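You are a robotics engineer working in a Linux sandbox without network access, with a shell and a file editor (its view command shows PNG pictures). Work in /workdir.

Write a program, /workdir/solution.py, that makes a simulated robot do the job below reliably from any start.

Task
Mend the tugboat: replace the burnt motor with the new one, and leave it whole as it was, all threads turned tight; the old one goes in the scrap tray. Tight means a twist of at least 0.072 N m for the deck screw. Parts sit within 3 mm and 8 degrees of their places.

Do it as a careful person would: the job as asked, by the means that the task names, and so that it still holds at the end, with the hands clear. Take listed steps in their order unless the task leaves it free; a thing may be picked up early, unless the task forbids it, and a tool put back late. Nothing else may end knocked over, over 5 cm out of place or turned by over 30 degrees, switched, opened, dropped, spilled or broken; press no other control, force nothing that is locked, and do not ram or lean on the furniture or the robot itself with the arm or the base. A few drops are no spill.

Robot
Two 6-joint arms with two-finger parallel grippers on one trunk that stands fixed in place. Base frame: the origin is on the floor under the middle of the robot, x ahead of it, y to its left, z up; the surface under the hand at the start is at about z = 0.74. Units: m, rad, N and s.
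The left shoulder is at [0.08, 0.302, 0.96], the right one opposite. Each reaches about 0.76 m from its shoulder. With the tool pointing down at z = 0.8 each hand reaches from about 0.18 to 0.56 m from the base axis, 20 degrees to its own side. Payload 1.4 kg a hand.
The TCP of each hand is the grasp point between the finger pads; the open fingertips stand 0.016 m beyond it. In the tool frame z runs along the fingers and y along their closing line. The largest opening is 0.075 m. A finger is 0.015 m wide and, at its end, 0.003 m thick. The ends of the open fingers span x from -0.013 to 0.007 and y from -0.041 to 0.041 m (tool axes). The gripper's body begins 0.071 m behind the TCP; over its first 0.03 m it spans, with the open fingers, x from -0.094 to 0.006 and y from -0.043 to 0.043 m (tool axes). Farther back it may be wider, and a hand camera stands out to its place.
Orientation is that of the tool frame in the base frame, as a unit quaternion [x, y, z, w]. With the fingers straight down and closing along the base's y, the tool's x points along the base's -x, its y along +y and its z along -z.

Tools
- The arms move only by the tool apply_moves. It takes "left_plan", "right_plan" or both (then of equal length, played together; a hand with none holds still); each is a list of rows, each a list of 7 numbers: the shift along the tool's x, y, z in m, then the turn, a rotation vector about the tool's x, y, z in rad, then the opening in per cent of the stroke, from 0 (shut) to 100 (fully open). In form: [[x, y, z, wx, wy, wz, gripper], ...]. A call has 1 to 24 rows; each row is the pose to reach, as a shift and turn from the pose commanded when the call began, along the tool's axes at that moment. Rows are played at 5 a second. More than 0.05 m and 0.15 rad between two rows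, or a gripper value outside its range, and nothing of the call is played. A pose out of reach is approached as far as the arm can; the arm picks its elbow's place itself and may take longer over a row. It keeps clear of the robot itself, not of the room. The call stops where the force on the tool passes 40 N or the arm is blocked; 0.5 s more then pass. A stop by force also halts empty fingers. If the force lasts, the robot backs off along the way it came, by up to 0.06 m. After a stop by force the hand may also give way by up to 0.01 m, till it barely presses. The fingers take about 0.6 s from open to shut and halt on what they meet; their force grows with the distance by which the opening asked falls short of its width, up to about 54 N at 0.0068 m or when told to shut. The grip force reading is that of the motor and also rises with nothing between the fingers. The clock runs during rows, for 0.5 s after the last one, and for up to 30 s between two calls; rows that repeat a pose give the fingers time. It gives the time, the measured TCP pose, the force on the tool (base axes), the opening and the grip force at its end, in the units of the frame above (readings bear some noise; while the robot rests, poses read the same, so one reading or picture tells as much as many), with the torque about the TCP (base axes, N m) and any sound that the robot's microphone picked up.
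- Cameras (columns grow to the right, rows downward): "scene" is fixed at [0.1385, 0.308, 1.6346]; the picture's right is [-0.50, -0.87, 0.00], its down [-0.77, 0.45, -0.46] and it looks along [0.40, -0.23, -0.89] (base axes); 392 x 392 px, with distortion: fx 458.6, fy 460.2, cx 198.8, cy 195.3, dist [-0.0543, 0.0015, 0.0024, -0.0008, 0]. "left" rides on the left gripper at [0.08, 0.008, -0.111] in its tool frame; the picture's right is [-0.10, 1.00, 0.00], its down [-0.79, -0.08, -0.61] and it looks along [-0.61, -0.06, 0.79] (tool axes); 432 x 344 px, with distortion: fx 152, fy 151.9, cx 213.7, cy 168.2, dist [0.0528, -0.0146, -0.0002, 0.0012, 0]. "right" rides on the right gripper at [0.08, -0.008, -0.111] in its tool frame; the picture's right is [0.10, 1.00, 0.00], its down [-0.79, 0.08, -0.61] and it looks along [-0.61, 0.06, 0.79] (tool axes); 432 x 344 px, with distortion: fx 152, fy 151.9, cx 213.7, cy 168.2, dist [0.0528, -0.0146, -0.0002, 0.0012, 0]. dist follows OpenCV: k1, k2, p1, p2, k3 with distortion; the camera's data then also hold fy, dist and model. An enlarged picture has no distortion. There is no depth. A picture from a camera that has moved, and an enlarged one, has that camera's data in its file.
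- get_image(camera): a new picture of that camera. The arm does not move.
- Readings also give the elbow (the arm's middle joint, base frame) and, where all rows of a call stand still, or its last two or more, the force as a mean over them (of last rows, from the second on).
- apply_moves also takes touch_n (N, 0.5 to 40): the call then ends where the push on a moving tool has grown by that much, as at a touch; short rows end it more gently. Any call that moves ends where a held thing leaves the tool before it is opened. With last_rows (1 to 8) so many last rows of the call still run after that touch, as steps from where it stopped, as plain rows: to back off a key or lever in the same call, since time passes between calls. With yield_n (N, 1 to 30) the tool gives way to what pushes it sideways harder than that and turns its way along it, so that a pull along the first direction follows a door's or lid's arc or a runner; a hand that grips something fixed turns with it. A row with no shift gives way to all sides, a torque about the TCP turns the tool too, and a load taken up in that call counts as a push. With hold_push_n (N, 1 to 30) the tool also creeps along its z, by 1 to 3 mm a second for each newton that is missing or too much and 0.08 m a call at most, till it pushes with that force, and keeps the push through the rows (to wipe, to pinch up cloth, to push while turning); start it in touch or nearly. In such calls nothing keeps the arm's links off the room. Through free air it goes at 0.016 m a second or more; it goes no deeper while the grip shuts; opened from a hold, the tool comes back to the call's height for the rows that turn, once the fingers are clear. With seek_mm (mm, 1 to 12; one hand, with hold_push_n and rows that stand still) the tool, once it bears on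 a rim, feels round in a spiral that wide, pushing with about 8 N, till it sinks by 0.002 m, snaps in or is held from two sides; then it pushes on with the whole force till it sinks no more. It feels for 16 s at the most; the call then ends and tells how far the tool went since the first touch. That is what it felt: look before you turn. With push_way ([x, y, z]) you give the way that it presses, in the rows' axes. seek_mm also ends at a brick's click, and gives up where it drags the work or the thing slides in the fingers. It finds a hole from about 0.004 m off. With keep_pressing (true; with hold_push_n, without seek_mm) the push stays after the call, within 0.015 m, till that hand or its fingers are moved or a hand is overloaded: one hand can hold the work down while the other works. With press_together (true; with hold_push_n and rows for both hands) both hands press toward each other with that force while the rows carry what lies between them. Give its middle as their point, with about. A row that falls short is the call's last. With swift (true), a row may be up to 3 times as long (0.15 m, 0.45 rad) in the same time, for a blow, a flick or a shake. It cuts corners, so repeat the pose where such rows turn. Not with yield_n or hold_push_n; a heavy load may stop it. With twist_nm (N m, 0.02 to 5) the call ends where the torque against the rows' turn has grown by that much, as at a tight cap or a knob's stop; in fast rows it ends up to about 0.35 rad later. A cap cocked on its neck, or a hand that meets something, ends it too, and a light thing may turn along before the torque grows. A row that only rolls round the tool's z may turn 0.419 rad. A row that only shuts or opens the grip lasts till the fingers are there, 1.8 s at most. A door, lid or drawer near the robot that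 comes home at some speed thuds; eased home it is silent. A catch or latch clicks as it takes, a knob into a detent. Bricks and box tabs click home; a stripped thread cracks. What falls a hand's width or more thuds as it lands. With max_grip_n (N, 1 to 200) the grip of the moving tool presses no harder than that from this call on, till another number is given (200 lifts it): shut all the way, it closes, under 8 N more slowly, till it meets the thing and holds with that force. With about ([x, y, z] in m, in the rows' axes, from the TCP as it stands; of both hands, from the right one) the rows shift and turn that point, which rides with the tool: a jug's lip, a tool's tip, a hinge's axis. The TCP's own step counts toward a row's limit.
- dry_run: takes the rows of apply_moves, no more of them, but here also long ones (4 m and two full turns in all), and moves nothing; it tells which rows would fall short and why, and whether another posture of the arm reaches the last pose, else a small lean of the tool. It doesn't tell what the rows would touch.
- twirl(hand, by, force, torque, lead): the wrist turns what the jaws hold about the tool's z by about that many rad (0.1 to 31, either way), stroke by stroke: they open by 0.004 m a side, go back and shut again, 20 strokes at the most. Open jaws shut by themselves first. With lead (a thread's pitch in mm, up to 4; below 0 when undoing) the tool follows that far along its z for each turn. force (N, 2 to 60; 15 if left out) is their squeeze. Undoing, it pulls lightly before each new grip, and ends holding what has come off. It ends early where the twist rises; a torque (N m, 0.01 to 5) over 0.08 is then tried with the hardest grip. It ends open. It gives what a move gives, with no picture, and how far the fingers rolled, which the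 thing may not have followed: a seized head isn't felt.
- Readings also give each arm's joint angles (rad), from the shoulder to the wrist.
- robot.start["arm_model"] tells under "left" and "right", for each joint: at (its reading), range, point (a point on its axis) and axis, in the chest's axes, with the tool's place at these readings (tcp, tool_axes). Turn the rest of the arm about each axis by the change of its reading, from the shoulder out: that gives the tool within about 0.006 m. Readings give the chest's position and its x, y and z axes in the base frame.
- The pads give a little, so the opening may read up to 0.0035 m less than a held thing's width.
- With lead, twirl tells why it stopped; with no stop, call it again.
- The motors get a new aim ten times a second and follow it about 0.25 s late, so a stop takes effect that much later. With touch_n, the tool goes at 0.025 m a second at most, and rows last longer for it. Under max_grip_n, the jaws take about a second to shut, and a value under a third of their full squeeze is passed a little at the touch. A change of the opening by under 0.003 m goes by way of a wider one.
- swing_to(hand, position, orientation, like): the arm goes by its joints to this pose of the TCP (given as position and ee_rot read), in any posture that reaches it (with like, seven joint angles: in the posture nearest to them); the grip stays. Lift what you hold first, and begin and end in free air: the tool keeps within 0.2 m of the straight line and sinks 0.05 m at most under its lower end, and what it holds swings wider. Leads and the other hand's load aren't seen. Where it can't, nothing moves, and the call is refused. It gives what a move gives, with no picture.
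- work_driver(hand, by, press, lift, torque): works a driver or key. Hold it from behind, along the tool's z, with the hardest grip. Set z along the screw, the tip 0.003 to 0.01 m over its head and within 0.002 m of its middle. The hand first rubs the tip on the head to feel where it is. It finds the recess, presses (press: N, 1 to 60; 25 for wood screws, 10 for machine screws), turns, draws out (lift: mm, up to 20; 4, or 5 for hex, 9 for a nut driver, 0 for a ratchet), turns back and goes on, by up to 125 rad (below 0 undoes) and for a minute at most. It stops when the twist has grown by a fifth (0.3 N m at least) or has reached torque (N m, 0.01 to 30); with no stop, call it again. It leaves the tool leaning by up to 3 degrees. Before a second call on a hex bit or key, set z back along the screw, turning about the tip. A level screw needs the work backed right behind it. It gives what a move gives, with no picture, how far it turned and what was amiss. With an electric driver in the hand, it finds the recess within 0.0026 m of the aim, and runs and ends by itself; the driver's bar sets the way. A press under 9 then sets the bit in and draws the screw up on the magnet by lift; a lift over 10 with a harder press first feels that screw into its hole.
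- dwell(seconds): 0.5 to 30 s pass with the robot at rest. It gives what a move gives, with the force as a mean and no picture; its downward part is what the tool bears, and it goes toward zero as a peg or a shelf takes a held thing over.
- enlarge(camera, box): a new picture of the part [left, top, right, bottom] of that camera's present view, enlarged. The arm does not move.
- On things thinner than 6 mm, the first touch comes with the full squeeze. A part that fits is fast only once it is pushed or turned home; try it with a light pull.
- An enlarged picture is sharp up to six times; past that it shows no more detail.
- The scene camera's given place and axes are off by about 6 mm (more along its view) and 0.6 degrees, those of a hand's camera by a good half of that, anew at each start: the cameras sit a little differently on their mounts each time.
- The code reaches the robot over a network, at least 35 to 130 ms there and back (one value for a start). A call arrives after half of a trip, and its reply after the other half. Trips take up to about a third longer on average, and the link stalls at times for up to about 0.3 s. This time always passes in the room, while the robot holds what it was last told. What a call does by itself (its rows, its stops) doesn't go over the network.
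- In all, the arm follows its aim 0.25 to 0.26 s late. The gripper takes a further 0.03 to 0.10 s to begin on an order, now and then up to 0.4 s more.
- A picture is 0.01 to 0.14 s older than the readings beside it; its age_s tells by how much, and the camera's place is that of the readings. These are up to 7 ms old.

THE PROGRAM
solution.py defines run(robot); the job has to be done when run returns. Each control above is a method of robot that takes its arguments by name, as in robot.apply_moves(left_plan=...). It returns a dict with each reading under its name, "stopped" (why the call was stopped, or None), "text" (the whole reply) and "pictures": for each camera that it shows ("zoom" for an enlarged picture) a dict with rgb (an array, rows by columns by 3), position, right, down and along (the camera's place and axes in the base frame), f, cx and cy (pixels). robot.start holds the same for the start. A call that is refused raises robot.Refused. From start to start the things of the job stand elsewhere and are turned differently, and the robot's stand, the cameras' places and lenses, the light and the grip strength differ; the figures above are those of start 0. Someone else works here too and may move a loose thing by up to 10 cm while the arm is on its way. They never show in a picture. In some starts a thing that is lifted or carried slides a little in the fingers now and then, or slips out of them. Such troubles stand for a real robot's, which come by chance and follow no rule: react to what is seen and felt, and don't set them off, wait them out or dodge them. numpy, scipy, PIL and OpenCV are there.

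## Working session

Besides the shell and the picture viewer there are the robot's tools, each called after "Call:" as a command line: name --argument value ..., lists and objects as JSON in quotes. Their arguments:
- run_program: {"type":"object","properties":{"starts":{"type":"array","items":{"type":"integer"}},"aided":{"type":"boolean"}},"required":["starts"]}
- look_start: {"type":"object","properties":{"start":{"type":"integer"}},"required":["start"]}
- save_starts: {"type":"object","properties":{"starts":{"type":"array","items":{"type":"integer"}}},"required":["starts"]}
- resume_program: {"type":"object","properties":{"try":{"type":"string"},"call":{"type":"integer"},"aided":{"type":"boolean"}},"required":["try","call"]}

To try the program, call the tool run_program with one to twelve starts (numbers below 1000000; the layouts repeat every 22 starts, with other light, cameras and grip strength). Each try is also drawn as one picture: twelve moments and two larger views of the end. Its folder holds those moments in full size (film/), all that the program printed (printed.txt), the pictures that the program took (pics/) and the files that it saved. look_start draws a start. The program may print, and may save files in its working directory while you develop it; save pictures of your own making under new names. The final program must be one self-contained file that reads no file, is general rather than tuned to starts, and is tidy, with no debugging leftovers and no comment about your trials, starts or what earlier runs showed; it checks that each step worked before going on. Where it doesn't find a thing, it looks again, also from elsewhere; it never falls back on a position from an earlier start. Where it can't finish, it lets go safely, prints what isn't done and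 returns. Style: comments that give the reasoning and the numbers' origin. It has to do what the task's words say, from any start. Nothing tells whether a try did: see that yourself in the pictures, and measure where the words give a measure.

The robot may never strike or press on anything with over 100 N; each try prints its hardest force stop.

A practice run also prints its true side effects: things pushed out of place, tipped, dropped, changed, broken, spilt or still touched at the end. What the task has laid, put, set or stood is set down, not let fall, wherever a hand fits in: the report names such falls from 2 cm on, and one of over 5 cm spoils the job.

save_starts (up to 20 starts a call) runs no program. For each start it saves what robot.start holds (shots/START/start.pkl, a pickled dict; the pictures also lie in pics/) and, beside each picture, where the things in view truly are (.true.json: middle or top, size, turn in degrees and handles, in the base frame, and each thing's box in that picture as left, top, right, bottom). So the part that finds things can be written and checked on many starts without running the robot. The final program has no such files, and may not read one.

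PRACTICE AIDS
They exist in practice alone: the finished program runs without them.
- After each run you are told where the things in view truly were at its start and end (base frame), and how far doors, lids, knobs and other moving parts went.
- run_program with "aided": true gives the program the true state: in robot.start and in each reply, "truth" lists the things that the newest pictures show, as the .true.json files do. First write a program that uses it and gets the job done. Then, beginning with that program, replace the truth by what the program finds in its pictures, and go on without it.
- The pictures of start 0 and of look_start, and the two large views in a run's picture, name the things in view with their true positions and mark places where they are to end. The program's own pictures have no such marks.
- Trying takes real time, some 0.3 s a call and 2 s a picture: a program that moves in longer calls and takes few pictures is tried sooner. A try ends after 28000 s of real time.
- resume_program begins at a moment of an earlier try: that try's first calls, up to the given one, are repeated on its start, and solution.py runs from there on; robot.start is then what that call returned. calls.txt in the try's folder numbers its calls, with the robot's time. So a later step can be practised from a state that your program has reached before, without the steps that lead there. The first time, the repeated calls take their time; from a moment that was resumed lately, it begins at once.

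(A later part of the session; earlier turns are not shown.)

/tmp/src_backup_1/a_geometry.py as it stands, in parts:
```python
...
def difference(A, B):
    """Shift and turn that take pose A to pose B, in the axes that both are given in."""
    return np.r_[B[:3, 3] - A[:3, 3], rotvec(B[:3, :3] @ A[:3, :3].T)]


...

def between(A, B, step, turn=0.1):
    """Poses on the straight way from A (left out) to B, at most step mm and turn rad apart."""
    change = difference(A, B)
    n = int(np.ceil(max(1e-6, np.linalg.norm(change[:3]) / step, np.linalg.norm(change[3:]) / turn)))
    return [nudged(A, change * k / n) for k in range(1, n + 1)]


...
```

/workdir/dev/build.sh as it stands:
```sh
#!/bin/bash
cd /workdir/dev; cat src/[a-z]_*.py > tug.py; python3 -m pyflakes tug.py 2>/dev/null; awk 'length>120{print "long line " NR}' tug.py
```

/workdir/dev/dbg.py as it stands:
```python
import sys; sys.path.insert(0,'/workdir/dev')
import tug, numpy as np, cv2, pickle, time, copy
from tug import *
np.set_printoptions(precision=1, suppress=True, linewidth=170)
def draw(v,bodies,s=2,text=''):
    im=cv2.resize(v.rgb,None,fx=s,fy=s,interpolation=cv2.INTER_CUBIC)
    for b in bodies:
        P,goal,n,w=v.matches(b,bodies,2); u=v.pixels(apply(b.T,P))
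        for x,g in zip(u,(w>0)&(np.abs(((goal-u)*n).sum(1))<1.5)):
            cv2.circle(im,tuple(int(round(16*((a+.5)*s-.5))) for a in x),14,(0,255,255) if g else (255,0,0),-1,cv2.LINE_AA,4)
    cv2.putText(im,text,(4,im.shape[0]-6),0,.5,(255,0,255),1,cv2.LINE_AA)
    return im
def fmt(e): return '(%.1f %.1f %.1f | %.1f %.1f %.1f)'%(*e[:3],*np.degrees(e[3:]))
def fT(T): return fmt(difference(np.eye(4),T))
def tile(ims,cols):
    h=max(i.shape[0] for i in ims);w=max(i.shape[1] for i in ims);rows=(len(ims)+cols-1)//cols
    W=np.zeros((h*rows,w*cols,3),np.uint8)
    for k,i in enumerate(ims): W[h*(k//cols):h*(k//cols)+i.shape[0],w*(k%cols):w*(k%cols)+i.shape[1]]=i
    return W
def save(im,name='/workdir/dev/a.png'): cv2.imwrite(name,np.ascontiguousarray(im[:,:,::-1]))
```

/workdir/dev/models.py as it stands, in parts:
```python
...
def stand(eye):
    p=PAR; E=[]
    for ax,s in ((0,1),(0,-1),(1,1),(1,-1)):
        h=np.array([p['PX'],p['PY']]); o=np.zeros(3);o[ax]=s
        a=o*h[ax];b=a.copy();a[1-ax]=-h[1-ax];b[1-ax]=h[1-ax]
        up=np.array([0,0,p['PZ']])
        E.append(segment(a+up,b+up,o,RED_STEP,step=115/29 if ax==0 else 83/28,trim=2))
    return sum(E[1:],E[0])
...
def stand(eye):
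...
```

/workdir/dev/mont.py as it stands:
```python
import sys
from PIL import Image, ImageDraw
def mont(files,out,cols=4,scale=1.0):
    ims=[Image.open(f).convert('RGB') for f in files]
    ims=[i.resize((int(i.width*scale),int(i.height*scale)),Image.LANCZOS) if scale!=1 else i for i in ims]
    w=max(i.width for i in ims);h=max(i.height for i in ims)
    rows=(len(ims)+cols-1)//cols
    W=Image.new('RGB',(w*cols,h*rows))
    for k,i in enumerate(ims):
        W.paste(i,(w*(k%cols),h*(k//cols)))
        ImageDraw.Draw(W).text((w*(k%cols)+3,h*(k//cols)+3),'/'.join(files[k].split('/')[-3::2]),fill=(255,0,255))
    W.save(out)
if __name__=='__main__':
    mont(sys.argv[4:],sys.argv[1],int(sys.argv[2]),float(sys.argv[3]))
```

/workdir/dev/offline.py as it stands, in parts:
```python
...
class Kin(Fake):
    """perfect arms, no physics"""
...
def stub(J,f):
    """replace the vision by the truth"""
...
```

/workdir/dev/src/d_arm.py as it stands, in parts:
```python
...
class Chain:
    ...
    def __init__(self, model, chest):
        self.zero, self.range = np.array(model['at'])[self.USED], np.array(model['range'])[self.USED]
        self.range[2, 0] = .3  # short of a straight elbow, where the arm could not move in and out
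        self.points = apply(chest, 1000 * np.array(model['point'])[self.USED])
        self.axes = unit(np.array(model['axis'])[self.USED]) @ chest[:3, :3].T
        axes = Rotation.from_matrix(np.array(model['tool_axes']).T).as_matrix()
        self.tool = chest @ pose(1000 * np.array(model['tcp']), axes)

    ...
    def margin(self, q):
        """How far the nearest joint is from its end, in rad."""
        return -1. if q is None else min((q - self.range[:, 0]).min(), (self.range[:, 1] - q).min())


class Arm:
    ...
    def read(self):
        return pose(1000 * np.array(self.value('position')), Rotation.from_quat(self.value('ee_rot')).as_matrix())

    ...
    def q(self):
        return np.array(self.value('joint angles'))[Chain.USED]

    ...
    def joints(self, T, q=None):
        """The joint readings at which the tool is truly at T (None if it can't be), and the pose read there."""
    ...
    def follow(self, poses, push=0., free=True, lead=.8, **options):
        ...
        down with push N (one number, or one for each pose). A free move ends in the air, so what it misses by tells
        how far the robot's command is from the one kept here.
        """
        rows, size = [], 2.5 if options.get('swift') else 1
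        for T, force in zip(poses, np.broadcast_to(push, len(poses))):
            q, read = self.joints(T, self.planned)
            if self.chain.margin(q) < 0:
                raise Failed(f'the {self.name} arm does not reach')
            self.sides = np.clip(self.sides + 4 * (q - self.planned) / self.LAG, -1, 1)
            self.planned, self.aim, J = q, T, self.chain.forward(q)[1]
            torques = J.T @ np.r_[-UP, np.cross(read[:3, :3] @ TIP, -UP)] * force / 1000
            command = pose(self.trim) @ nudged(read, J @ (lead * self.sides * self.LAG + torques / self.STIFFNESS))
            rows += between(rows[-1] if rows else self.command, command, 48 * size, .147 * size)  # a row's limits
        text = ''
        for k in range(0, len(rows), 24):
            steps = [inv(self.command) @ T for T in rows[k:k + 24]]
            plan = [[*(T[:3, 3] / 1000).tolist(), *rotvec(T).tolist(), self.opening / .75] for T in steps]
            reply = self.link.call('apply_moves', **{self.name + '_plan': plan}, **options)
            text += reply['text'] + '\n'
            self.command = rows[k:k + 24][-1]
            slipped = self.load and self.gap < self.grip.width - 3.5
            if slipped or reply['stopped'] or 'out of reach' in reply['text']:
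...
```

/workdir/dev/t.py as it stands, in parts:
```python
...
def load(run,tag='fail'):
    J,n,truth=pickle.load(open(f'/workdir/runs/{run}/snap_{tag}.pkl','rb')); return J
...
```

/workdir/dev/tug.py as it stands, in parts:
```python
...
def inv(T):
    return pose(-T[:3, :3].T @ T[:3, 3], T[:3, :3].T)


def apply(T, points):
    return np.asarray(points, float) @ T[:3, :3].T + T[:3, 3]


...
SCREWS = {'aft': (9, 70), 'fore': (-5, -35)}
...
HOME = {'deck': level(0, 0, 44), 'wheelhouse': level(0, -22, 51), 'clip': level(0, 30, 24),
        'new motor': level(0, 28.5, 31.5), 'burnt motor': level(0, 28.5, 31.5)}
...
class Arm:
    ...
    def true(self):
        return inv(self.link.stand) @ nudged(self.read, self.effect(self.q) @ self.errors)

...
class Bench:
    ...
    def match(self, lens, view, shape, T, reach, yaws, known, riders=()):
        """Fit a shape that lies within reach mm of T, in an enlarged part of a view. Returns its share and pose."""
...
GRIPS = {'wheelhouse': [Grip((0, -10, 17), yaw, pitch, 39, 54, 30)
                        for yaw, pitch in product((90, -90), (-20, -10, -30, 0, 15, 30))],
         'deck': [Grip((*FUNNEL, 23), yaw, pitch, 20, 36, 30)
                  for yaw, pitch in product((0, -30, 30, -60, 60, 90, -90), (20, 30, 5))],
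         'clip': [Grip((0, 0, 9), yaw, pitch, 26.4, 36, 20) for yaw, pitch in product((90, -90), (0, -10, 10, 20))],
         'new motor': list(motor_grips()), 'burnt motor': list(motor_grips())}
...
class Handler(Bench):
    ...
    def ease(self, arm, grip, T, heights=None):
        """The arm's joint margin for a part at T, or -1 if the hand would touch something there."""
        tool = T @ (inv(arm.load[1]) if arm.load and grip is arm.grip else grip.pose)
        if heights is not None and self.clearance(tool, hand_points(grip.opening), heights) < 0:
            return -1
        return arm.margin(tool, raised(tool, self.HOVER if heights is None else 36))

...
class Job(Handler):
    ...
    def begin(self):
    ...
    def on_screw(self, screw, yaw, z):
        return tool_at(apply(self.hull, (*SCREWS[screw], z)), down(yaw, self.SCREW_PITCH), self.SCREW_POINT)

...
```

View /workdir/start0/pics/000_scene.png

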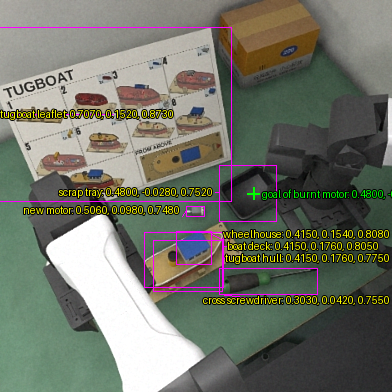

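```bash
cd /workdir; ls runs/042_start0 | grep -v '^v[0-9]' ; tail -40 runs/042_start0/printed.txt; python3 - <<'E'
import json
for n in range(22):
    T={}
    for c in ('scene','left','right'):
        for t in json.load(open(f'/workdir/shots/{n}/pics/000_{c}.true.json'))['things']:
            if 'centre' in t: T[t['name']]=t
    f=lambda k:'(%.3f %.3f %4.0f)'%(*T[k]['centre'][:2],T[k]['yaw']) if k in T else '?'
    print(n,'hull',f('tugboat hull'),'motor',f('new motor'),'tray',f('scrap tray'),'driver',f('cross screwdriver'))
print(list(T))
E
```

```text
calls.txt
chart.png
film
film.png
log.txt
pics
printed.txt
snap_0.pkl
snap_1.pkl
snap_10.pkl
snap_11.pkl
snap_12.pkl
snap_13.pkl
snap_2.pkl
snap_3.pkl
snap_4.pkl
snap_5.pkl
snap_6.pkl
snap_7.pkl
snap_8.pkl
snap_9.pkl
solution.py
times.pkl
SNAP 0 at call 34 pics 27 clock 18.0
SNAP 1 at call 66 pics 36 clock 79.1
SNAP 2 at call 145 pics 45 clock 250.0
SNAP 3 at call 224 pics 54 clock 420.0
SNAP 4 at call 244 pics 61 clock 448.1
SNAP 5 at call 277 pics 70 clock 501.1
SNAP 6 at call 297 pics 77 clock 534.1
SNAP 7 at call 328 pics 88 clock 577.9
SNAP 8 at call 353 pics 95 clock 613.4
SNAP 9 at call 382 pics 106 clock 650.0
SNAP 10 at call 463 pics 113 clock 833.4
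SNAP 11 at call 544 pics 120 clock 1013.8
SNAP 12 at call 595 pics 136 clock 1071.9
SNAP 13 at call 596 pics 136 clock 1076.0
0 hull (0.415 0.176  -90) motor (0.506 0.098   62) tray (0.480 -0.028  -88) driver (0.303 0.042 -109)
1 hull (0.515 0.176  -90) motor (0.660 0.178    5) tray (0.574 -0.040   73) driver (0.408 0.034  -80)
2 hull (0.515 0.076  -90) motor (0.366 0.026  -60) tray (0.581 -0.134  -10) driver (0.428 -0.180  -64)
3 hull (0.465 0.026  -90) motor (0.589 -0.247   83) tray (0.457 -0.220   42) driver (0.315 -0.195 -107)
4 hull (0.515 0.126  -90) motor (0.383 0.210  -75) tray (0.526 -0.102  -87) driver (0.387 -0.067  -80)
5 hull (0.515 0.176  -90) motor (0.609 0.101 -106) tray (0.515 -0.032  136) driver (0.393 -0.067  -94)
6 hull (0.565 0.176  -90) motor (0.481 0.088  -73) tray (0.555 -0.072  -87) driver (0.423 -0.049 -110)
7 hull (0.515 0.026  -90) motor (0.405 0.022  171) tray (0.562 -0.193  -64) driver (0.363 -0.138  -79)
8 hull (0.465 0.176  -90) motor (0.557 0.111   -5) tray (0.551 -0.109  157) driver (0.387 -0.123 -100)
9 hull (0.415 0.176  -90) motor (0.527 0.048 -148) tray (0.573 -0.073 -135) driver (0.362 -0.091  -96)
10 hull (0.515 0.076  -90) motor (0.666 0.021  -95) tray (0.615 -0.151   87) driver (0.395 -0.084  -74)
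11 hull (0.515 0.176  -90) motor (0.531 -0.024  120) tray (0.633 -0.030   81) driver (0.500 -0.194  -91)
12 hull (0.515 0.176  -90) motor (0.625 0.027 -153) tray (0.666 -0.087 -141) driver (0.417 -0.063 -117)
13 hull (0.465 0.026  -90) motor (0.376 -0.170 -120) tray (0.528 -0.292  168) driver (0.387 -0.314  -79)
14 hull (0.465 0.126  -90) motor (0.593 0.099  140) tray (0.539 -0.140  -81) driver (0.365 -0.185  -53)
15 hull (0.465 0.176  -90) motor (0.338 0.023  -75) tray (0.591 -0.005 -107) driver (0.435 -0.078  -60)
16 hull (0.465 0.176  -90) motor (0.434 -0.011   18) tray (0.625 -0.084   24) driver (0.310 -0.082  -85)
17 hull (0.515 0.126  -90) motor (0.642 0.230   -7) tray (0.578 -0.164  -60) driver (0.443 -0.229 -103)
18 hull (0.515 0.176  -90) motor (0.661 0.073  143) tray (0.607 -0.080  -55) driver (0.392 0.003  -72)
19 hull (0.465 0.176  -90) motor (0.633 0.099   91) tray (0.591 -0.119  -88) driver (0.421 -0.117  -80)
20 hull (0.465 0.076  -90) motor (0.617 0.036 -162) tray (0.490 -0.195 -124) driver (0.322 -0.192  -94)
21 hull (0.515 0.176  -90) motor (0.430 0.206   59) tray (0.596 -0.033 -116) driver (0.438 -0.137  -62)
['tugboat hull', 'new motor', 'boat deck', 'wheelhouse', 'cross screwdriver', 'screw tray', 'scrap tray']
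```

```bash
cd /workdir/dev; cp -r src /tmp/src_backup_2; python3 - <<'E'
import re
def sub(f,a,b,c=1):
    s=open('src/'+f).read(); assert s.count(a)>=1,(f,a); open('src/'+f,'w').write(s.replace(a,b) if c==0 else s.replace(a,b,c))
sub('a_geometry.py','''def between(A, B, step, turn=0.1):
    """Poses on the straight way from A (left out) to B, at most step mm and turn rad apart."""
    change = difference(A, B)
    n = int(np.ceil(max(1e-6, np.linalg.norm(change[:3]) / step, np.linalg.norm(change[3:]) / turn)))''','''def between(A, B, step, turn=0.1, count=1):
    """At least count poses on the straight way from A (left out) to B, at most step mm and turn rad apart."""
    change = difference(A, B)
    n = int(np.ceil(max(1, count, np.linalg.norm(change[:3]) / step, np.linalg.norm(change[3:]) / turn)))''')
sub('d_arm.py','''        self.range[2, 0] = .3  # short of a straight elbow, where the arm could not move in and out
''','''        self.range[2, 0] = .5  # with a straighter elbow the arm no longer follows in and out
''')
sub('d_arm.py','''        """How far the nearest joint is from its end, in rad."""
        return -1. if q is None else min((q - self.range[:, 0]).min(), (self.range[:, 1] - q).min())''','''        """How far the nearest joint is from its end, in rad. The elbow, which loses accuracy early, counts a third."""
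        if q is None:
            return -1.
        return min(((q - self.range[:, 0]) / [1, 1, 3, 1, 1, 1]).min(), (self.range[:, 1] - q).min())''')
sub('d_arm.py','''            self.sides = np.clip(''','''            # Under 0.9 rad at the elbow the hand trails its readings by up to 20 mm, unless it goes at 0.1 rad/s.
            slow = abs(min(q[2], .9) - min(self.planned[2], .9)) / .02
            self.sides = np.clip(''')
sub('d_arm.py','''            rows += between(rows[-1] if rows else self.command, command, 48 * size, .147 * size)  # a row's limits
''','''            rows += between((rows or [self.command])[-1], command, 48 * size, .147 * size, slow)  # a row's limits
''')
E
./build.sh; cat > t.py <<'E'
from dbg import *
from offline import *
for S in (0,8,14,20,3,1,4,2,7,6):
    f=Kin(S); J=Job(f); stub(J,f); J.begin(); a=J.left
    print('layout',S,J.link.stand[:2,3])
    for pitch in (20,28):
      J.SCREW_PITCH=pitch
      for s in SCREWS:
        qs=[a.joints(J.on_screw(s,y,60))[0] for y in range(-135,106,15)]
        print('  ',pitch,s.ljust(4),' '.join('  . ' if q is None else ('%4.2f'%q[2] if min((q-a.chain.range[:,0])[[0,1,3,4,5]].min(),(a.chain.range[:,1]-q).min())>.08 else ' lim') for q in qs))
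    for n in ('wheelhouse','deck','clip','new motor'):
        print('  ',n,' '.join('%.2f'%J.ease(a,g,HOME[n]) for g in GRIPS[n] if g.in_boat))
E
python3 t.py
```

```text
layout 0 [415. 176.]
   20 aft   lim  lim 1.79 1.85 1.91 1.96 2.00 2.03 2.05 2.05 2.03 2.00 1.96 1.90 1.84 1.78  lim
   20 fore  lim 1.71 1.77 1.83 1.88 1.93 1.95 1.97 1.97 1.95 1.92 1.87 1.82 1.75 1.69  lim  lim
   28 aft   lim  lim 1.75 1.86 1.97 2.06 2.14 2.19 2.22 2.22 2.19 2.13 2.05 1.95 1.84 1.73  lim
   28 fore  lim 1.66 1.78 1.89 1.99 2.07 2.12 2.15 2.14 2.11 2.05 1.97 1.87 1.75 1.63  lim  lim
   wheelhouse 0.33 0.26 0.40 0.18 0.05 -0.11 0.22 0.29 0.07 0.33 0.39 0.43
   deck 0.48 0.55 0.37 0.48 0.55 0.37 0.46 0.51 0.38 0.46 0.51 0.38 0.42 0.43 0.39 0.14 0.02 0.28 0.42 0.44 0.39
   clip 0.35 0.43 0.26 0.16 0.41 0.38 0.43 0.45
   new motor 0.35 0.44 0.26 0.44 0.16 0.45 0.46
layout 8 [465. 176.]
   20 aft   lim  lim 1.50 1.57 1.64 1.70 1.75 1.78 1.80 1.80 1.78 1.75 1.70 1.64 1.57 1.50  lim
   20 fore  lim 1.41 1.49 1.56 1.62 1.67 1.71 1.73 1.73 1.71 1.68 1.63 1.57 1.50 1.42  lim  lim
   28 aft   lim  lim 1.44 1.58 1.71 1.81 1.90 1.96 1.99 1.99 1.96 1.90 1.82 1.71 1.58 1.45  lim
   28 fore  lim 1.35 1.49 1.63 1.74 1.83 1.89 1.92 1.92 1.90 1.84 1.75 1.64 1.51 1.36  lim  lim
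   wheelhouse 0.35 0.29 0.37 0.22 0.10 -0.05 0.07 0.18 -0.15 0.23 0.29 0.34
   deck 0.40 0.48 0.26 0.40 0.48 0.26 0.38 0.44 0.28 0.38 0.43 0.28 0.33 0.35 0.30 0.18 0.07 0.31 0.33 0.35 0.30
   clip 0.36 0.37 0.29 0.20 0.32 0.29 0.34 0.36
   new motor 0.36 0.37 0.29 0.34 0.20 0.36 0.37
layout 14 [465. 126.]
   20 aft   lim 1.40 1.47 1.55 1.62 1.67 1.71 1.74 1.75 1.74 1.72 1.68 1.62 1.56 1.48 1.41  lim
   20 fore 1.21 1.30 1.38 1.46 1.52 1.57 1.60 1.61 1.60 1.58 1.54 1.48 1.41 1.32 1.24  lim  lim
   28 aft   lim  lim 1.44 1.58 1.71 1.81 1.88 1.93 1.95 1.93 1.89 1.82 1.72 1.60 1.46 1.32  lim
   28 fore  lim 1.26 1.41 1.55 1.66 1.75 1.80 1.82 1.81 1.77 1.69 1.59 1.46 1.31 1.14  lim  lim
   wheelhouse 0.23 0.17 0.27 0.11 -0.00 -0.15 -0.02 0.06 -1.00 0.16 0.25 0.31
   deck 0.37 0.45 0.23 0.38 0.46 0.23 0.34 0.39 0.24 0.35 0.42 0.24 0.29 0.30 0.27 0.06 -0.04 0.19 0.31 0.34 0.26
   clip 0.25 0.32 0.17 0.08 0.27 0.23 0.31 0.34
   new motor 0.25 0.32 0.17 0.32 0.08 0.34 0.37
layout 20 [465.  76.]
   20 aft   lim 1.32 1.41 1.48 1.55 1.60 1.64 1.66 1.66 1.65 1.62 1.57 1.50 1.43 1.35  lim  lim
   20 fore 1.01 1.12 1.22 1.31 1.37 1.42 1.44 1.45 1.44 1.40 1.35 1.28 1.19 1.08 0.97  lim  lim
   28 aft   lim 1.25 1.41 1.55 1.67 1.76 1.83 1.86 1.87 1.84 1.78 1.70 1.58 1.45 1.30  lim  lim
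   28 fore 0.90 1.11 1.29 1.44 1.55 1.63 1.67 1.68 1.66 1.60 1.51 1.38 1.22 1.03  lim  lim   . 
   wheelhouse 0.11 0.06 0.14 0.01 -0.10 -1.00 -1.00 -1.00 -1.00 0.03 0.19 0.28
   deck 0.33 0.41 0.17 0.34 0.43 0.16 0.29 0.34 0.19 0.32 0.40 0.18 0.23 0.23 0.22 -0.04 -0.14 0.08 0.28 0.32 0.20
   clip 0.13 0.20 0.06 -0.03 0.21 0.14 0.27 0.31
   new motor 0.14 0.20 0.06 0.27 -0.02 0.31 0.35
layout 3 [465.  26.]
   20 aft  1.11 1.21 1.30 1.38 1.45 1.50 1.53 1.55 1.54 1.52 1.48 1.42 1.34 1.25 1.16  lim  lim
   20 fore 0.70 0.86 0.99 1.09 1.17 1.22 1.24 1.24 1.22 1.17 1.09 0.99 0.86 0.70  lim   .    . 
   28 aft   lim 1.16 1.33 1.47 1.59 1.68 1.74 1.76 1.76 1.72 1.64 1.54 1.41 1.25 1.07  lim  lim
   28 fore  lim 0.89 1.11 1.27 1.39 1.46 1.50 1.50 1.46 1.39 1.27 1.11 0.88  lim   .    .    . 
   wheelhouse -0.00 -0.04 0.02 -0.09 -0.18 -1.00 -1.00 -1.00 -1.00 -1.00 0.09 0.23
   deck 0.27 0.35 0.08 0.28 0.38 0.06 0.22 0.27 0.11 0.27 0.36 0.08 0.14 0.12 0.16 -0.13 -1.00 -0.02 0.23 0.28 0.11
   clip 0.03 0.09 -0.04 -0.12 0.12 -0.05 0.20 0.26
   new motor 0.03 0.09 -0.03 0.21 -0.12 0.27 0.32
layout 1 [515. 176.]
   20 aft   lim  lim 1.13 1.23 1.31 1.39 1.45 1.49 1.51 1.51 1.49 1.45 1.40 1.32 1.24 1.14  lim
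   20 fore  lim 1.02 1.13 1.22 1.31 1.37 1.42 1.44 1.45 1.43 1.39 1.34 1.26 1.17 1.06 0.95  lim
   28 aft   lim  lim 1.05 1.23 1.39 1.53 1.63 1.69 1.73 1.73 1.70 1.64 1.54 1.41 1.25 1.07  lim
   28 fore  lim 0.91 1.12 1.30 1.44 1.55 1.63 1.67 1.67 1.65 1.59 1.49 1.36 1.20 1.00  lim  lim
   wheelhouse 0.25 0.22 0.26 0.18 0.08 -0.04 -1.00 -1.00 -1.00 0.07 0.16 0.22
   deck 0.31 0.40 0.12 0.30 0.39 0.12 0.28 0.35 0.13 0.27 0.34 0.14 0.22 0.25 0.17 0.14 -0.00 0.20 0.21 0.23 0.17
   clip 0.24 0.26 0.22 0.19 0.20 0.16 0.22 0.24
   new motor 0.25 0.26 0.23 0.23 0.20 0.25 0.26
layout 4 [515. 126.]
   20 aft   lim 0.99 1.10 1.20 1.29 1.36 1.41 1.45 1.46 1.45 1.43 1.38 1.31 1.23 1.13 1.02  lim
   20 fore 0.70 0.86 0.99 1.10 1.19 1.25 1.30 1.32 1.31 1.29 1.24 1.16 1.07 0.95 0.81  lim  lim
   28 aft   lim  lim 1.05 1.24 1.40 1.52 1.61 1.67 1.69 1.68 1.63 1.55 1.44 1.29 1.11 0.90  lim
   28 fore   .  0.77 1.03 1.22 1.36 1.47 1.53 1.56 1.56 1.52 1.44 1.32 1.16 0.95 0.66   .    . 
   wheelhouse 0.23 0.19 0.26 0.14 -0.14 -1.00 -1.00 -1.00 -1.00 -1.00 0.10 0.19
   deck 0.27 0.37 0.05 0.28 0.37 0.05 0.24 0.31 0.09 0.25 0.33 0.08 0.17 0.19 0.13 0.01 -0.02 0.17 0.19 0.22 0.12
   clip 0.22 0.25 0.19 0.12 0.14 0.07 0.19 0.23
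   new motor 0.23 0.26 0.19 0.19 0.12 0.23 0.26
layout 2 [515.  76.]
   20 aft   lim 0.89 1.01 1.12 1.22 1.29 1.34 1.36 1.37 1.35 1.32 1.26 1.18 1.08 0.96 0.83  lim
   20 fore   .  0.54 0.76 0.90 1.01 1.08 1.12 1.13 1.12 1.08 1.01 0.91 0.76 0.55   .    .    . 
   28 aft    .  0.75 1.00 1.20 1.36 1.47 1.55 1.60 1.61 1.58 1.52 1.43 1.29 1.12 0.90  lim   . 
   28 fore   .   lim 0.85 1.08 1.23 1.34 1.40 1.42 1.40 1.34 1.23 1.08 0.86 0.46   .    .    . 
   wheelhouse 0.15 0.10 0.18 0.05 -1.00 -1.00 -1.00 -1.00 -1.00 -1.00 -0.04 0.15
   deck 0.22 0.33 -1.00 0.23 0.34 -1.00 0.18 0.25 -0.03 0.21 0.30 -1.00 0.08 0.09 0.05 -1.00 -1.00 0.11 0.14 0.20 0.01
   clip 0.17 0.23 0.10 -0.02 0.04 -1.00 0.13 0.19
   new motor 0.17 0.23 0.11 0.14 0.01 0.19 0.24
layout 7 [515.  26.]
   20 aft   lim 0.70 0.86 0.99 1.09 1.16 1.21 1.23 1.23 1.21 1.15 1.08 0.97 0.84 0.66  lim   . 
   20 fore   .    .    .  0.53 0.71 0.80 0.85 0.86 0.83 0.75 0.61   .    .    .    .    .    . 
   28 aft    .   lim 0.89 1.11 1.27 1.39 1.46 1.50 1.49 1.45 1.37 1.25 1.08 0.85  lim   .    . 
   28 fore   .    .  0.51 0.86 1.04 1.15 1.21 1.22 1.18 1.09 0.94 0.69   .    .    .    .    . 
   wheelhouse 0.05 0.01 0.07 -0.05 -1.00 -1.00 -1.00 -1.00 -1.00 -1.00 -1.00 0.07
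   deck 0.15 0.27 -1.00 0.17 0.30 -1.00 0.07 0.16 -1.00 0.15 0.26 -1.00 -1.00 -0.04 -1.00 -1.00 -1.00 -0.05 0.07 0.15 -1.00
   clip 0.07 0.13 0.00 -1.00 -1.00 -1.00 0.01 0.13
   new motor 0.08 0.13 0.01 0.03 -1.00 0.13 0.20
layout 6 [565. 176.]
   20 aft    .    .   lim 0.69 0.85 0.98 1.06 1.12 1.15 1.15 1.13 1.08 1.00 0.88 0.73  lim   . 
   20 fore   .    .  0.44 0.71 0.86 0.97 1.03 1.07 1.08 1.06 1.01 0.93 0.81 0.64   .    .    . 
   28 aft    .    .    .  0.70 0.98 1.17 1.30 1.38 1.43 1.43 1.39 1.32 1.20 1.02 0.77   .    . 
   28 fore   .    .   lim 0.83 1.06 1.21 1.31 1.36 1.38 1.35 1.28 1.16 0.99 0.73   .    .    . 
   wheelhouse 0.07 0.02 0.11 -1.00 -1.00 -1.00 -1.00 -1.00 -1.00 -1.00 -0.01 0.02
   deck 0.18 0.30 -1.00 0.18 0.30 -1.00 0.14 0.25 -1.00 0.13 0.22 -1.00 0.05 0.11 -0.01 -1.00 -1.00 -0.05 0.00 0.05 -1.00
   clip 0.07 0.10 0.03 -1.00 -1.00 -1.00 0.03 0.07
   new motor 0.08 0.10 0.04 0.04 -1.00 0.08 0.10
```

```bash
cd /workdir/runs; cat 046_start9/solution.py; sed -n 1,400p 046_start9/log.txt | grep -v '^ *v[0-9]' | cut -c1-170 | sed -n 30,130p
```

```text
import sys; sys.path.insert(0,'/workdir/dev')
import devrun as D
from dbg import *
def run(robot):
    J=D.start(robot); arm=J.left
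    for a in (J.right,arm): J.rest(a)
    J.find_stand(); arm.calibrate(); J.right.calibrate(); J.survey()
    J.take_off('wheelhouse',SNAP_FITS['wheelhouse'])
    rng=np.random.default_rng(1); data=[]; S=J.link.stand
    def sample(tag):
        arm.jaws(0); arm.shoot(); t=D.spy().truth['wheelhouse'][0]
        data.append((tag,arm.q,arm.read,arm.sides.copy(),1000*np.array(t['centre']),t['yaw'],t['tilt'],S@arm.true))
    sample('start')
    n=0
    while n<44:
        p=np.r_[rng.uniform(330,660),rng.uniform(-150,400),rng.uniform(870,900)]; way=np.degrees(np.arctan2(p[1]-300,p[0]-60))
        T=inv(S)@tool_at(p,down(way+rng.uniform(-95,95),rng.uniform(-15,45)))
        q=arm.joints(T)[0]
        if arm.margin(T)<.15 or q[2]<.7 or q[2]>1.9 or J.clearance(T,arm.outline(),J.heights())<20: continue
        try: J.travel(arm,T)
        except Failed: continue
        n+=1; sample(n)
    pickle.dump((data,arm.chain,S,arm.errors,arm.load),open('err.pkl','wb'))
    J.travel(arm,raised(J.hull@HOME['wheelhouse'],45)@inv(arm.load[1])); J.put_on('wheelhouse')
   T@36 wheelhouse [  3. -21. 107.] yaw -89.0 tilt 0 [ 90. 123.]
   T@36 tugboat hull [ 0. -1. 35.] yaw -90.0 tilt 0 [ 8. 63.]
   #39 jaws left tip [  2.3 -31.8 107.5] off (1.3 -0.8 2.4 | -0.3 -0.2 0.4) F [ 1.5  0.1 -2.6] M [-0.1, -0.05, -0.07] gap 39.0 ff 27.6
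#40 travel left (80.9 195.6 149.8 | -131.1 119.6 4.2)
   #42 jaws left tip [ 80.8 196.2 135.4] off (-0.1 -0.4 1.1 | -0.1 -0.0 -0.0) F [-8.3 -2.6 -0.3] M [-0.07, 0.01, 0.02] gap 39.0 ff 27.4
#43 travel left (151.8 -17.2 149.6 | 92.3 109.0 -36.5)
   #47 jaws left tip [154.3 -27.9 139.1] off (0.8 -0.3 0.9 | 0.5 -0.1 0.0) F [-4.7  0.7  0.4] M [0.09, 0.08, 0.05] gap 39.0 ff 27.7
#48 travel left (117.6 149.4 160.4 | 53.2 136.1 -17.0)
   #50 jaws left tip [122.8 143.5 146. ] off (-1.3 0.3 -1.8 | -0.1 0.3 0.1) F [-0.8 -0.3 -3. ] M [-0.03, 0.01, -0.06] gap 39.0 ff 27.6
#51 travel left (82.3 -36.4 165.4 | 105.0 110.0 -32.3)
   #53 jaws left tip [ 84.2 -45.8 152.8] off (1.6 -0.7 0.3 | 0.2 -0.0 -0.1) F [-8.1  1.7 -1.5] M [0.08, -0.05, 0.08] gap 39.0 ff 27.3
#54 travel left (-0.8 -211.5 160.5 | -19.3 136.1 7.6)
   #57 jaws left tip [   7.4 -208.1  145.7] off (-1.8 0.5 -3.4 | 0.0 0.4 -0.0) F [-0.7  2.6 -2.1] M [-0.02, 0.06, -0.03] gap 39.0 ff 27.3
#58 travel left (-39.5 -58.4 171.4 | 60.4 149.0 -10.8)
   #60 jaws left tip [-35.9 -59.9 157.8] off (-0.3 2.2 0.9 | 0.2 -0.3 -0.2) F [ 4.9 -3.5  0.4] M [0.09, 0.04, 0.07] gap 39.0 ff 28.1
#61 travel left (52.9 -261.4 162.6 | 84.1 129.8 -21.4)
   #63 jaws left tip [  56.2 -270.4  151.7] off (0.2 -2.2 2.7 | -0.1 -0.3 0.0) F [-9.7 10.  -2.3] M [0.02, -0.09, 0.08] gap 39.0 ff 27.7
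#64 travel left (122.2 -88.7 168.9 | -2.6 146.4 0.8)
   #66 jaws left tip [129.4 -87.4 154.4] off (-1.2 1.0 -1.6 | -0.0 0.5 -0.1) F [ 7.8 -5.3  0. ] M [-0.02, 0.15, -0.08] gap 39.0 ff 27.7
#67 travel left (27.2 -27.6 151.4 | 107.3 -144.1 0.4)
   #69 jaws left tip [ 28.5 -27.1 136.6] off (1.3 0.5 0.7 | 0.2 -0.3 0.1) F [ 6.4 -2.5 -0.5] M [0.05, -0.07, -0.06] gap 39.0 ff 27.8
#70 travel left (-45.5 -120.2 157.8 | 8.7 167.4 -0.9)
   #72 jaws left tip [ -42.2 -120.7  142.5] off (-0.0 -0.1 -0.1 | -0.1 -0.1 -0.2) F [ 6.7 -5.  -0.1] M [0.01, 0.11, 0.04] gap 39.0 ff 28.2
#73 travel left (103.2 137.3 167.0 | 34.4 164.8 -3.6)
   #75 jaws left tip [106.9 136.1 151.8] off (0.7 0.1 -0.0 | 0.0 -0.4 -0.1) F [-6.5 -0.6 -0.7] M [0.06, -0.03, 0.07] gap 39.0 ff 27.9
#76 travel left (10.5 -14.2 172.2 | -42.4 142.2 12.4)
   #78 jaws left tip [ 16.1  -9.2 158.9] off (-1.3 0.5 -0.2 | -0.4 0.2 0.0) F [ 4.2 -3.2 -2.1] M [-0.03, 0.11, -0.06] gap 39.0 ff 27.8
#79 travel left (-59.1 -55.0 151.3 | 130.4 108.0 -17.6)
   #82 jaws left tip [-60.7 -58.2 135.5] off (-0.8 0.8 -0.8 | 0.2 0.1 -0.0) F [-3.5  3.  -1.9] M [0.02, -0.08, 0.05] gap 39.0 ff 27.7
#83 travel left (37.7 206.2 163.6 | -69.2 149.7 9.9)
   #87 jaws left tip [ 42.6 209.7 149.8] off (2.0 0.1 1.0 | -0.0 -0.4 0.0) F [-4.5 -1.4  0.5] M [-0.05, -0.05, -0.09] gap 39.0 ff 27.8
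#88 travel left (16.8 -98.4 169.3 | 99.4 102.7 -40.5)
   #91 jaws left tip [  16.8 -109.2  157.2] off (-0.3 0.0 -1.0 | 0.4 0.1 -0.1) F [ 6.5 -0.7 -0.3] M [0.15, 0.09, 0.04] gap 39.0 ff 28.1
#92 travel left (11.0 217.0 152.3 | -106.7 122.8 20.1)
   #96 jaws left tip [ 12.4 223.3 138.9] off (0.6 0.8 1.0 | -0.2 -0.2 0.1) F [-4.  -0.6 -2.3] M [-0.12, -0.05, -0.07] gap 39.0 ff 28.5
#97 travel left (91.5 -111.5 166.2 | 8.6 143.1 -2.8)
   #100 jaws left tip [ 100.3 -114.3  154.5] off (-0.5 -1.6 0.8 | -0.3 0.1 -0.2) F [ 1.9 -2.2  1.7] M [0.09, 0.06, 0.07] gap 39.0 ff 27.6
#101 travel left (-34.1 196.7 150.0 | 23.3 -172.1 1.3)
   #104 jaws left tip [-35.9 196.  134.9] off (-0.2 -0.2 0.3 | -0.0 -0.1 -0.1) F [3.  1.1 0.9] M [0.09, -0.01, 0.01] gap 39.0 ff 27.1
#105 travel left (-27.1 -41.2 155.0 | -73.4 120.7 28.4)
   #107 jaws left tip [-24.2 -31.9 143.1] off (-1.8 0.0 -0.3 | -0.1 0.5 -0.2) F [ 0.7  0.2 -1.4] M [-0.04, 0.04, -0.03] gap 39.0 ff 27.5
#108 travel left (-45.8 -129.3 148.3 | 30.6 176.8 -0.2)
   #110 jaws left tip [ -42.3 -129.5  133.3] off (3.2 -0.0 0.5 | -0.4 -0.3 0.1) F [-5.6  5.4 -0.3] M [0.09, -0.04, 0.04] gap 39.0 ff 27.7
#111 travel left (-3.2 -169.2 147.1 | -9.8 155.7 2.1)
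   #113 jaws left tip [   1.5 -166.9  132.4] off (-1.4 1.4 -0.5 | 0.2 0.4 -0.0) F [ 6.1 -5.1 -1.2] M [0.02, 0.11, -0.09] gap 39.0 ff 27.2
#114 travel left (64.5 169.0 152.3 | 102.7 111.3 -32.0)
   #117 jaws left tip [ 64.8 161.6 139.4] off (-0.4 1.3 -0.0 | 0.5 0.1 -0.1) F [-5.1 -1.2 -1.1] M [0.12, 0.01, 0.07] gap 39.2 ff 28.2
#118 travel left (-43.4 -116.3 155.4 | -50.7 162.6 4.5)
   #121 jaws left tip [ -41.8 -115.5  140.1] off (-0.7 -0.8 -0.1 | -0.0 -0.0 -0.2) F [ 5.6 -2.8 -0.7] M [-0.02, 0.09, -0.06] gap 39.2 ff 28.4
#122 travel left (-59.8 180.2 164.0 | -87.5 -149.0 -6.3)
   #125 jaws left tip [-62.6 182.5 147.8] off (-1.8 0.4 -0.8 | -0.1 0.0 0.0) F [-1.3 -0.5 -2.7] M [0.07, -0.07, 0.04] gap 39.2 ff 28.6
#126 travel left (173.4 104.1 171.3 | -41.3 148.5 9.8)
   #129 jaws left tip [185.3 106.8 160.8] off (5.7 -0.8 3.3 | -0.3 -0.9 -0.0) F [-12.6   2.1  -3.2] M [-0.08, -0.02, -0.07] gap 39.2 ff 28.2
#130 travel left (3.1 -23.2 162.0 | 32.0 166.6 -2.9)
   #132 jaws left tip [  4.2 -24.9 146.2] off (-1.5 -0.6 -0.5 | -0.2 0.2 -0.0) F [ 3.9 -3.3 -0.7] M [0.11, 0.04, 0.1] gap 39.2 ff 28.5
#133 travel left (40.5 -16.1 163.9 | 94.5 144.1 -7.4)
   #135 jaws left tip [ 41.7 -18.3 149.3] off (0.3 -0.0 0.7 | -0.0 0.1 0.1) F [-8.6  3.5 -2. ] M [0.07, -0.07, 0.07] gap 39.2 ff 28.3
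#136 travel left (3.6 -9.5 169.7 | 94.4 151.3 -1.6)
   #138 jaws left tip [  1.4 -10.8 153.8] off (-2.3 -0.8 -0.3 | -0.1 0.4 -0.1) F [ 3.6 -1.3 -0.9] M [-0.09, 0.0, -0.06] gap 39.2 ff 28.1
#139 travel left (180.1 78.0 146.5 | -67.7 131.1 21.3)
   #142 jaws left tip [184.3  84.5 130.5] off (-0.9 -0.8 -3.3 | -0.1 0.2 -0.2) F [ 7.9 -3.7  0.8] M [-0.06, 0.11, -0.09] gap 39.2 ff 28.2
#143 travel left (-29.1 21.1 150.9 | 91.0 140.4 -11.7)
   #146 jaws left tip [-26.8  17.9 136.8] off (0.6 0.3 0.9 | 0.3 -0.2 0.0) F [ 5.2 -2.1 -0.1] M [0.11, 0.06, 0.09] gap 39.2 ff 28.6
#147 travel left (85.2 -54.7 159.4 | 94.9 119.9 -27.0)
   #149 jaws left tip [ 88.8 -61.9 147.2] off (1.7 0.7 0.9 | 0.2 -0.2 0.2) F [-7.1  0.7 -1.3] M [0.05, -0.09, 0.13] gap 39.2 ff 28.4
#150 travel left (4.9 174.4 160.9 | -43.2 -170.2 -1.7)
   #152 jaws left tip [  2.7 175.  144.5] off (-1.2 -0.0 -1.0 | -0.1 -0.1 0.1) F [7.4 0.  0.2] M [-0.08, -0.08, -0.06] gap 39.2 ff 28.4
#153 travel left (35.7 48.0 150.9 | 53.7 154.1 -8.3)
   #155 jaws left tip [ 39.5  44.6 136.4] off (0.1 -0.5 0.3 | -0.0 0.0 0.2) F [ 8.  -0.7 -0.5] M [0.11, 0.07, -0.03] gap 39.2 ff 28.4
#156 travel left (49.1 -258.1 171.7 | 7.6 144.8 -2.4)
   #159 jaws left tip [  57.  -259.6  160.6] off (-0.9 -0.6 1.6 | -0.2 0.1 -0.0) F [ 0.8 -0.1  1.3] M [-0.06, 0.0, -0.09] gap 39.2 ff 28.4
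#160 travel left (29.8 193.9 169.8 | 138.2 -112.1 3.8)
   #163 jaws left tip [ 27.6 192.6 154. ] off (-2.3 -0.4 -0.4 | 0.2 0.2 0.1) F [ 7.6  1.8 -0.3] M [0.1, -0.05, -0.05] gap 39.2 ff 28.7
#164 travel left (70.6 23.0 156.8 | -111.3 132.0 9.1)
   #166 jaws left tip [ 72.   24.5 143.4] off (0.9 -0.9 1.9 | -0.3 -0.2 0.3) F [ 0.8 -0.3  0.8] M [-0.08, 0.02, -0.01] gap 39.2 ff 28.5
#167 travel left (11.3 121.2 159.5 | 65.0 165.7 -1.2)
   #170 jaws left tip [ 12.7 121.8 144.4] off (1.0 1.0 0.4 | 0.2 -0.3 -0.1) F [ 6.7 -1.8 -0.1] M [0.1, 0.08, 0.07] gap 39.2 ff 28.4
#171 travel left (-13.7 -148.6 161.7 | 83.0 153.6 -4.4)
   #173 jaws left tip [ -14.1 -150.1  144.6] off (-1.1 -0.2 -1.7 | 0.1 0.5 0.1) F [-0.3  0.  -1.5] M [0.04, -0.02, -0.01] gap 39.2 ff 28.0
#174 travel left (-18.8 221.5 167.0 | 116.7 -124.7 12.3)
   #177 jaws left tip [-19.9 218.7 152.3] off (-0.9 0.4 0.5 | 0.0 0.1 -0.2) F [ 5.   2.4 -0.5] M [0.09, -0.03, -0.05] gap 39.2 ff 27.6
#178 travel left (0.7 -98.5 158.4 | -35.8 152.7 7.5)
   #181 jaws left tip [  6.7 -97.9 144.3] off (0.6 -2.1 0.2 | -0.1 0.1 -0.0) F [ 3.1 -3.1 -0.8] M [-0.02, 0.12, -0.03] gap 39.2 ff 28.0
#182 travel left (97.3 154.7 151.2 | 100.4 140.7 -7.6)
   #185 jaws left tip [ 97.8 153.3 137.5] off (-0.2 0.8 1.6 | -0.1 -0.1 -0.2) F [-10.2  -0.7  -1.6] M [0.04, -0.04, 0.03] gap 39.2 ff 28.1
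#186 travel left (-33.4 175.3 150.2 | -86.8 153.9 2.8)
   #189 jaws left tip [-31.5 176.1 134.6] off (1.4 -0.1 -0.1 | -0.2 -0.1 0.1) F [5.3 1.5 0.2] M [-0.07, 0.05, -0.04] gap 39.2 ff 28.1
#190 travel left (32.9 -23.4 173.2 | -148.9 -95.8 -6.8)
   #194 jaws left tip [ 33.6 -21.9 157.4] off (0.1 0.2 -0.4 | 0.1 -0.1 -0.2) F [-6.6  4.5 -2.1] M [-0.08, -0.01, 0.05] gap 39.2 ff 27.9
#195 travel left (142.7 199.3 166.5 | -64.1 139.3 16.2)
   #199 jaws left tip [149.  205.7 154.3] off (1.4 0.7 1.4 | 0.1 -0.4 0.1) F [-8.5  0.  -1.9] M [-0.1, -0.05, -0.09] gap 39.2 ff 27.5
#200 travel left (-0.1 -28.6 127.2 | 116.3 -116.1 20.1)
#201 put_on wheelhouse
#201 .travel left (-0.1 -28.6 127.2 | 116.3 -116.1 20.1)
#203 .check_load left
   load (0.0 -5.3 31.2 | 116.1 -116.3 20.0)
   T@203 wheelhouse [  1. -32. 105.] yaw -90.0 tilt 11 [ 83. 126.]
   T@203 tugboat hull [ 0. -1. 35.] yaw -90.0 tilt 0 [ 8. 63.]
   #207 move left tip [ -0.3 -32.4  91.2] off (-0.0 1.7 -0.4 | 0.3 0.1 0.4) F [-0.3  0.7  2.7] M [0.09, 0.06, -0.02] gap 39.2 ff 28.4
   #208 move left tip [ -0.9 -35.   85.8] off (-0.6 -1.0 -0.8 | 0.2 0.0 0.2) F [-0.2  1.   2.6] M [0.11, 0.05, -0.04] gap 39.2 ff 27.4
   #209 move left tip [  0.2 -34.6  81. ] off (0.4 -0.6 0.4 | 0.1 0.1 0.3) F [-1.8  1.4  1.7] M [0.11, 0.02, 0.01] gap 39.2 ff 28.3
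```

```bash
cd /workdir/runs; python3 - <<'E'
import re,glob,collections
R=collections.defaultdict(list)
for d in sorted(glob.glob('042_*')):
    L=open(d+'/log.txt').read().split('\n')
    for i,l in enumerate(L):
        if 'check_load' in l and l.startswith('#'):
            vs=[];j=i+1
            while j<len(L) and re.match(r'\s+v\d+',L[j]): m=re.match(r'\s+v(\d+) (\d+)/(\d+)',L[j]); vs.append(tuple(map(int,m.groups()))); j+=1
            name=[re.match(r'\s+T@\d+ ([a-z ]+) \[',x).group(1) for x in L[j+1:j+4] if re.match(r'\s+T@\d+ ([a-z ]+) \[',x) and 'hull' not in x]
            R[name[0] if name else '?'].append('%s:%d/%d%s'%(d[9:],vs[0][1],vs[0][2],'' if len(vs)==1 else '(%d:%.2f)'%(len(vs),max(a/max(b,20) for _,a,b in vs))))
for k,v in R.items(): print(k,' '.join(v))
E
```

```text
wheelhouse 0:56/58 0:56/58 0:56/58 0:56/58 0:40/58(7:0.79) 0:46/57 0:54/56 1:72/76 1:74/76 11:69/72 11:70/72 12:58/60 12:58/60 13:74/76 13:74/76 13:75/75 13:74/75 2:74/76 2:74/76 3:75/76 3:75/76 4:58/60 4:58/60 5:73/76 5:74/76 7:74/76 7:74/76 8:56/58 8:56/58 8:58/60 8:58/60 9:74/76 9:70/76
boat deck 0:155/167 0:155/167 0:158/171 0:160/171 0:157/171 1:158/171 1:158/171 11:163/173 11:158/173 12:156/171 12:156/171 13:155/172 13:158/172 13:155/172 13:156/172 13:157/172 13:157/172 2:158/171 2:158/171 3:159/170 3:161/170 4:158/171 4:160/171 5:156/171 5:148/171 8:158/171 8:157/171 8:160/172 8:159/172 8:158/172 9:157/170 9:159/171
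motor clip 0:73/93 0:75/95 0:60/89(3:0.76) 0:67/88 1:66/92(9:0.73) 1:75/97 11:69/93(9:0.76) 11:72/96(9:0.75) 12:75/92 12:76/94 13:77/95 13:77/95 13:75/92 13:69/93(9:0.75) 2:72/91 2:76/94 2:76/97 3:69/87 3:61/86(2:0.80) 3:74/91 4:73/91 4:75/94 5:72/93 5:77/95 8:74/93 8:75/95 8:66/86 8:65/86 9:74/94 9:80/99
burnt motor 0:61/72 0:63/72 1:57/72 1:58/72 1:38/53(9:0.73) 1:41/53 11:58/72 11:61/72 11:46/61 12:62/72 12:62/72 12:53/66 12:47/65(9:0.72) 12:47/65(9:0.74) 12:42/64(9:0.66) 12:49/64 12:49/65 13:62/72 13:59/72 13:64/72 13:65/72 2:59/72 2:58/72 2:42/55 2:39/56(9:0.72) 2:39/56(9:0.75) 2:40/59(9:0.70) 2:41/58(9:0.72) 3:62/72 3:57/72 3:38/52(9:0.73) 3:34/54(9:0.63) 3:34/54(9:0.69) 4:58/72 4:58/72 4:47/54 4:44/55 4:42/55 4:43/55 4:43/55 4:41/55(9:0.75) 5:38/72(5:0.76) 5:51/71(9:0.72) 5:52/71(9:0.73) 5:48/55 8:59/72 8:60/72 8:36/52(4:0.78) 8:43/55 8:46/55 8:46/56 8:43/55 9:56/72 9:59/72 9:53/63 9:40/62(9:0.68) 9:42/58(9:0.72) 9:44/60(9:0.73) 9:40/58(9:0.69) 9:37/58(9:0.70)
new motor 0:77/102 0:81/102 0:66/102(9:0.72) 1:54/85(9:0.65) 1:51/84(9:0.62) 1:79/101 1:81/101 1:68/101(9:0.68) 13:45/96(9:0.61) 13:71/96(4:0.79) 13:80/101 13:76/101 13:55/101(9:0.64) 3:80/95 3:81/95 3:76/81 3:70/81 3:78/82 8:75/91 8:66/91(9:0.74) 8:55/91(9:0.60)
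```

```bash
cd /workdir/dev; python3 - <<'E'
from dbg import *
for run in ('046_start9','046_start0','046_start8','046_start15'):
    data,chain,S,errors,load=pickle.load(open(f'/workdir/runs/{run}/err.pkl','rb'))
    print(run)
    out=[]
    for tag,q,read,sides,c,yaw,tilt,true in data:
        out.append(apply(inv(true),c))
    out=np.array(out)
    for k in range(3): print(' '.join('%3.0f'%v for v in out[:,k]))
E
grep -n 'tilt' /workdir/runs/046_start*/printed.txt | head; tail -5 /workdir/runs/046_start9/calls.txt
python3 mont.py a.png 4 0.6 /workdir/runs/046_start9/v00{8,9}.jpg /workdir/runs/046_start9/v01{0,1,2,3,4,5}.jpg
```

```text
046_start9
 -9  -2  -6 -10  -7  -4  -4  -1  -3  -5  -7  -7  -4  -4  -1  -2   0  -3  -7  -5  -7  -6  -9  -6 -10  -1  -4  -5  -5   1  -2  -4  -6   0   0   4  -1  -4  -1   4  -1  -6   4  -2   3
 -0   1  -0  -6   0   3  -1   5  -1  -0   2  -5   1   0  -4   0   1   3  -5  -0   0   3  -0   1  -3   1   1  -1   1  -1  -1  -1  -5  -0   4   1   0  -5   2  -2   2  -3  -3   0  -2
 13  11  11  14  11  23  18  19  18  16  19  15  17  16  14  15  13  19  14  18  17  20  18  22  18  18  19  19  19  18  19  19  21  21  27  20  19  20  23  22  25  21  21  23  20
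046_start0
 -2   0 -15 -13 -15   0 -11  -4  -0  -6 -13  -1 -15  -2 -12  -0  -4 -10  -0  -8  -2 -15  -0 -17  -1 -10 -16 -17 -16   1 -14 -15 -16 -12  -2  -0   4 -15 -13  -1  -0 -17 -14  -2 -18
  1  -1  -5  -8  -3  -7  -7 -12  -2  -9  -9  -8  -2  -9  -5  -3 -12  -9  -5  -9  -9  -0  -6  -3 -11  -9  -6   0  -5  -6  -5  -6  -8  -9 -10  -0  -2  -8 -10  -4  -7  -3  -2  -7   2
 15  11  20  16  18   8  13  10  13  12  13   8  14  10  18   8  10  11   5  13  11  17  11  10   9  12  13  10  12   6  13  16  11  14  11  11   9  12  14  14   8  13  15  10  10
046_start8
 -8  -2 -10 -12 -11  -3  -2  -9  -7  -5  -5  -5  -6 -13  -7  -8  -6  -7  -3  -7 -13  -7  -8  -7 -14  -8 -15  -7  -8 -12 -11  -4 -10 -11 -15 -10  -4  -3  -4 -13  -9  -5  -6 -15  -9
  1  -2  -0  -4  -1  -0  -0  -2  -2  -5  -1  -0  -2  -5  -0   0  -7  -1  -4  -2  -5  -1  -2  -0   3   1  -0  -4  -1  -2  -1  -5  -1  -2  -4  -2  -0  -1  -1  -3  -0  -4  -0  -0  -0
 12   9  12  14  11  14  10  12  13  11  11  13  12  10  10  11   9  12   7  11  10  10  11  12  13  12  10   9  11  10  11   7  12  12  10  11  12  11   9  10  11  11  12  10  11
046_start15
-11  -7  -7 -11  -7  -2  -4  -7  -4  -6 -11  -4  -8 -13  -9  -4 -11  -5  -8  -7 -16  -9  -9  -7  -7 -11 -11  -9  -9  -8  -8  -7  -8  -8 -14  -9  -4  -9  -7 -11  -6 -12  -8  -9  -5
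 -4  -7   1   2   2   1   1   2  -1  -1  -3   1   2  -0  -0   1  -7   0  -7   0  -0  -3   1   2   6   1   5  -5   2   2   3  -5   3  -0   2   1   1  -7  -4   3   1  -8   0   4   1
 11  12  12  14  12  13  14  12  13  14  12  14  13  13  13  12  13   9  12  12  12  13  13  15  11  13  12  14  12  12  13  12  11  11  13  13  13  13  11  12  12  13  14  12  10
292 487.1 s apply_moves
293 489.2 s apply_moves
294 489.3 s enlarge
295 489.8 s enlarge
296 492.3 s apply_moves
```

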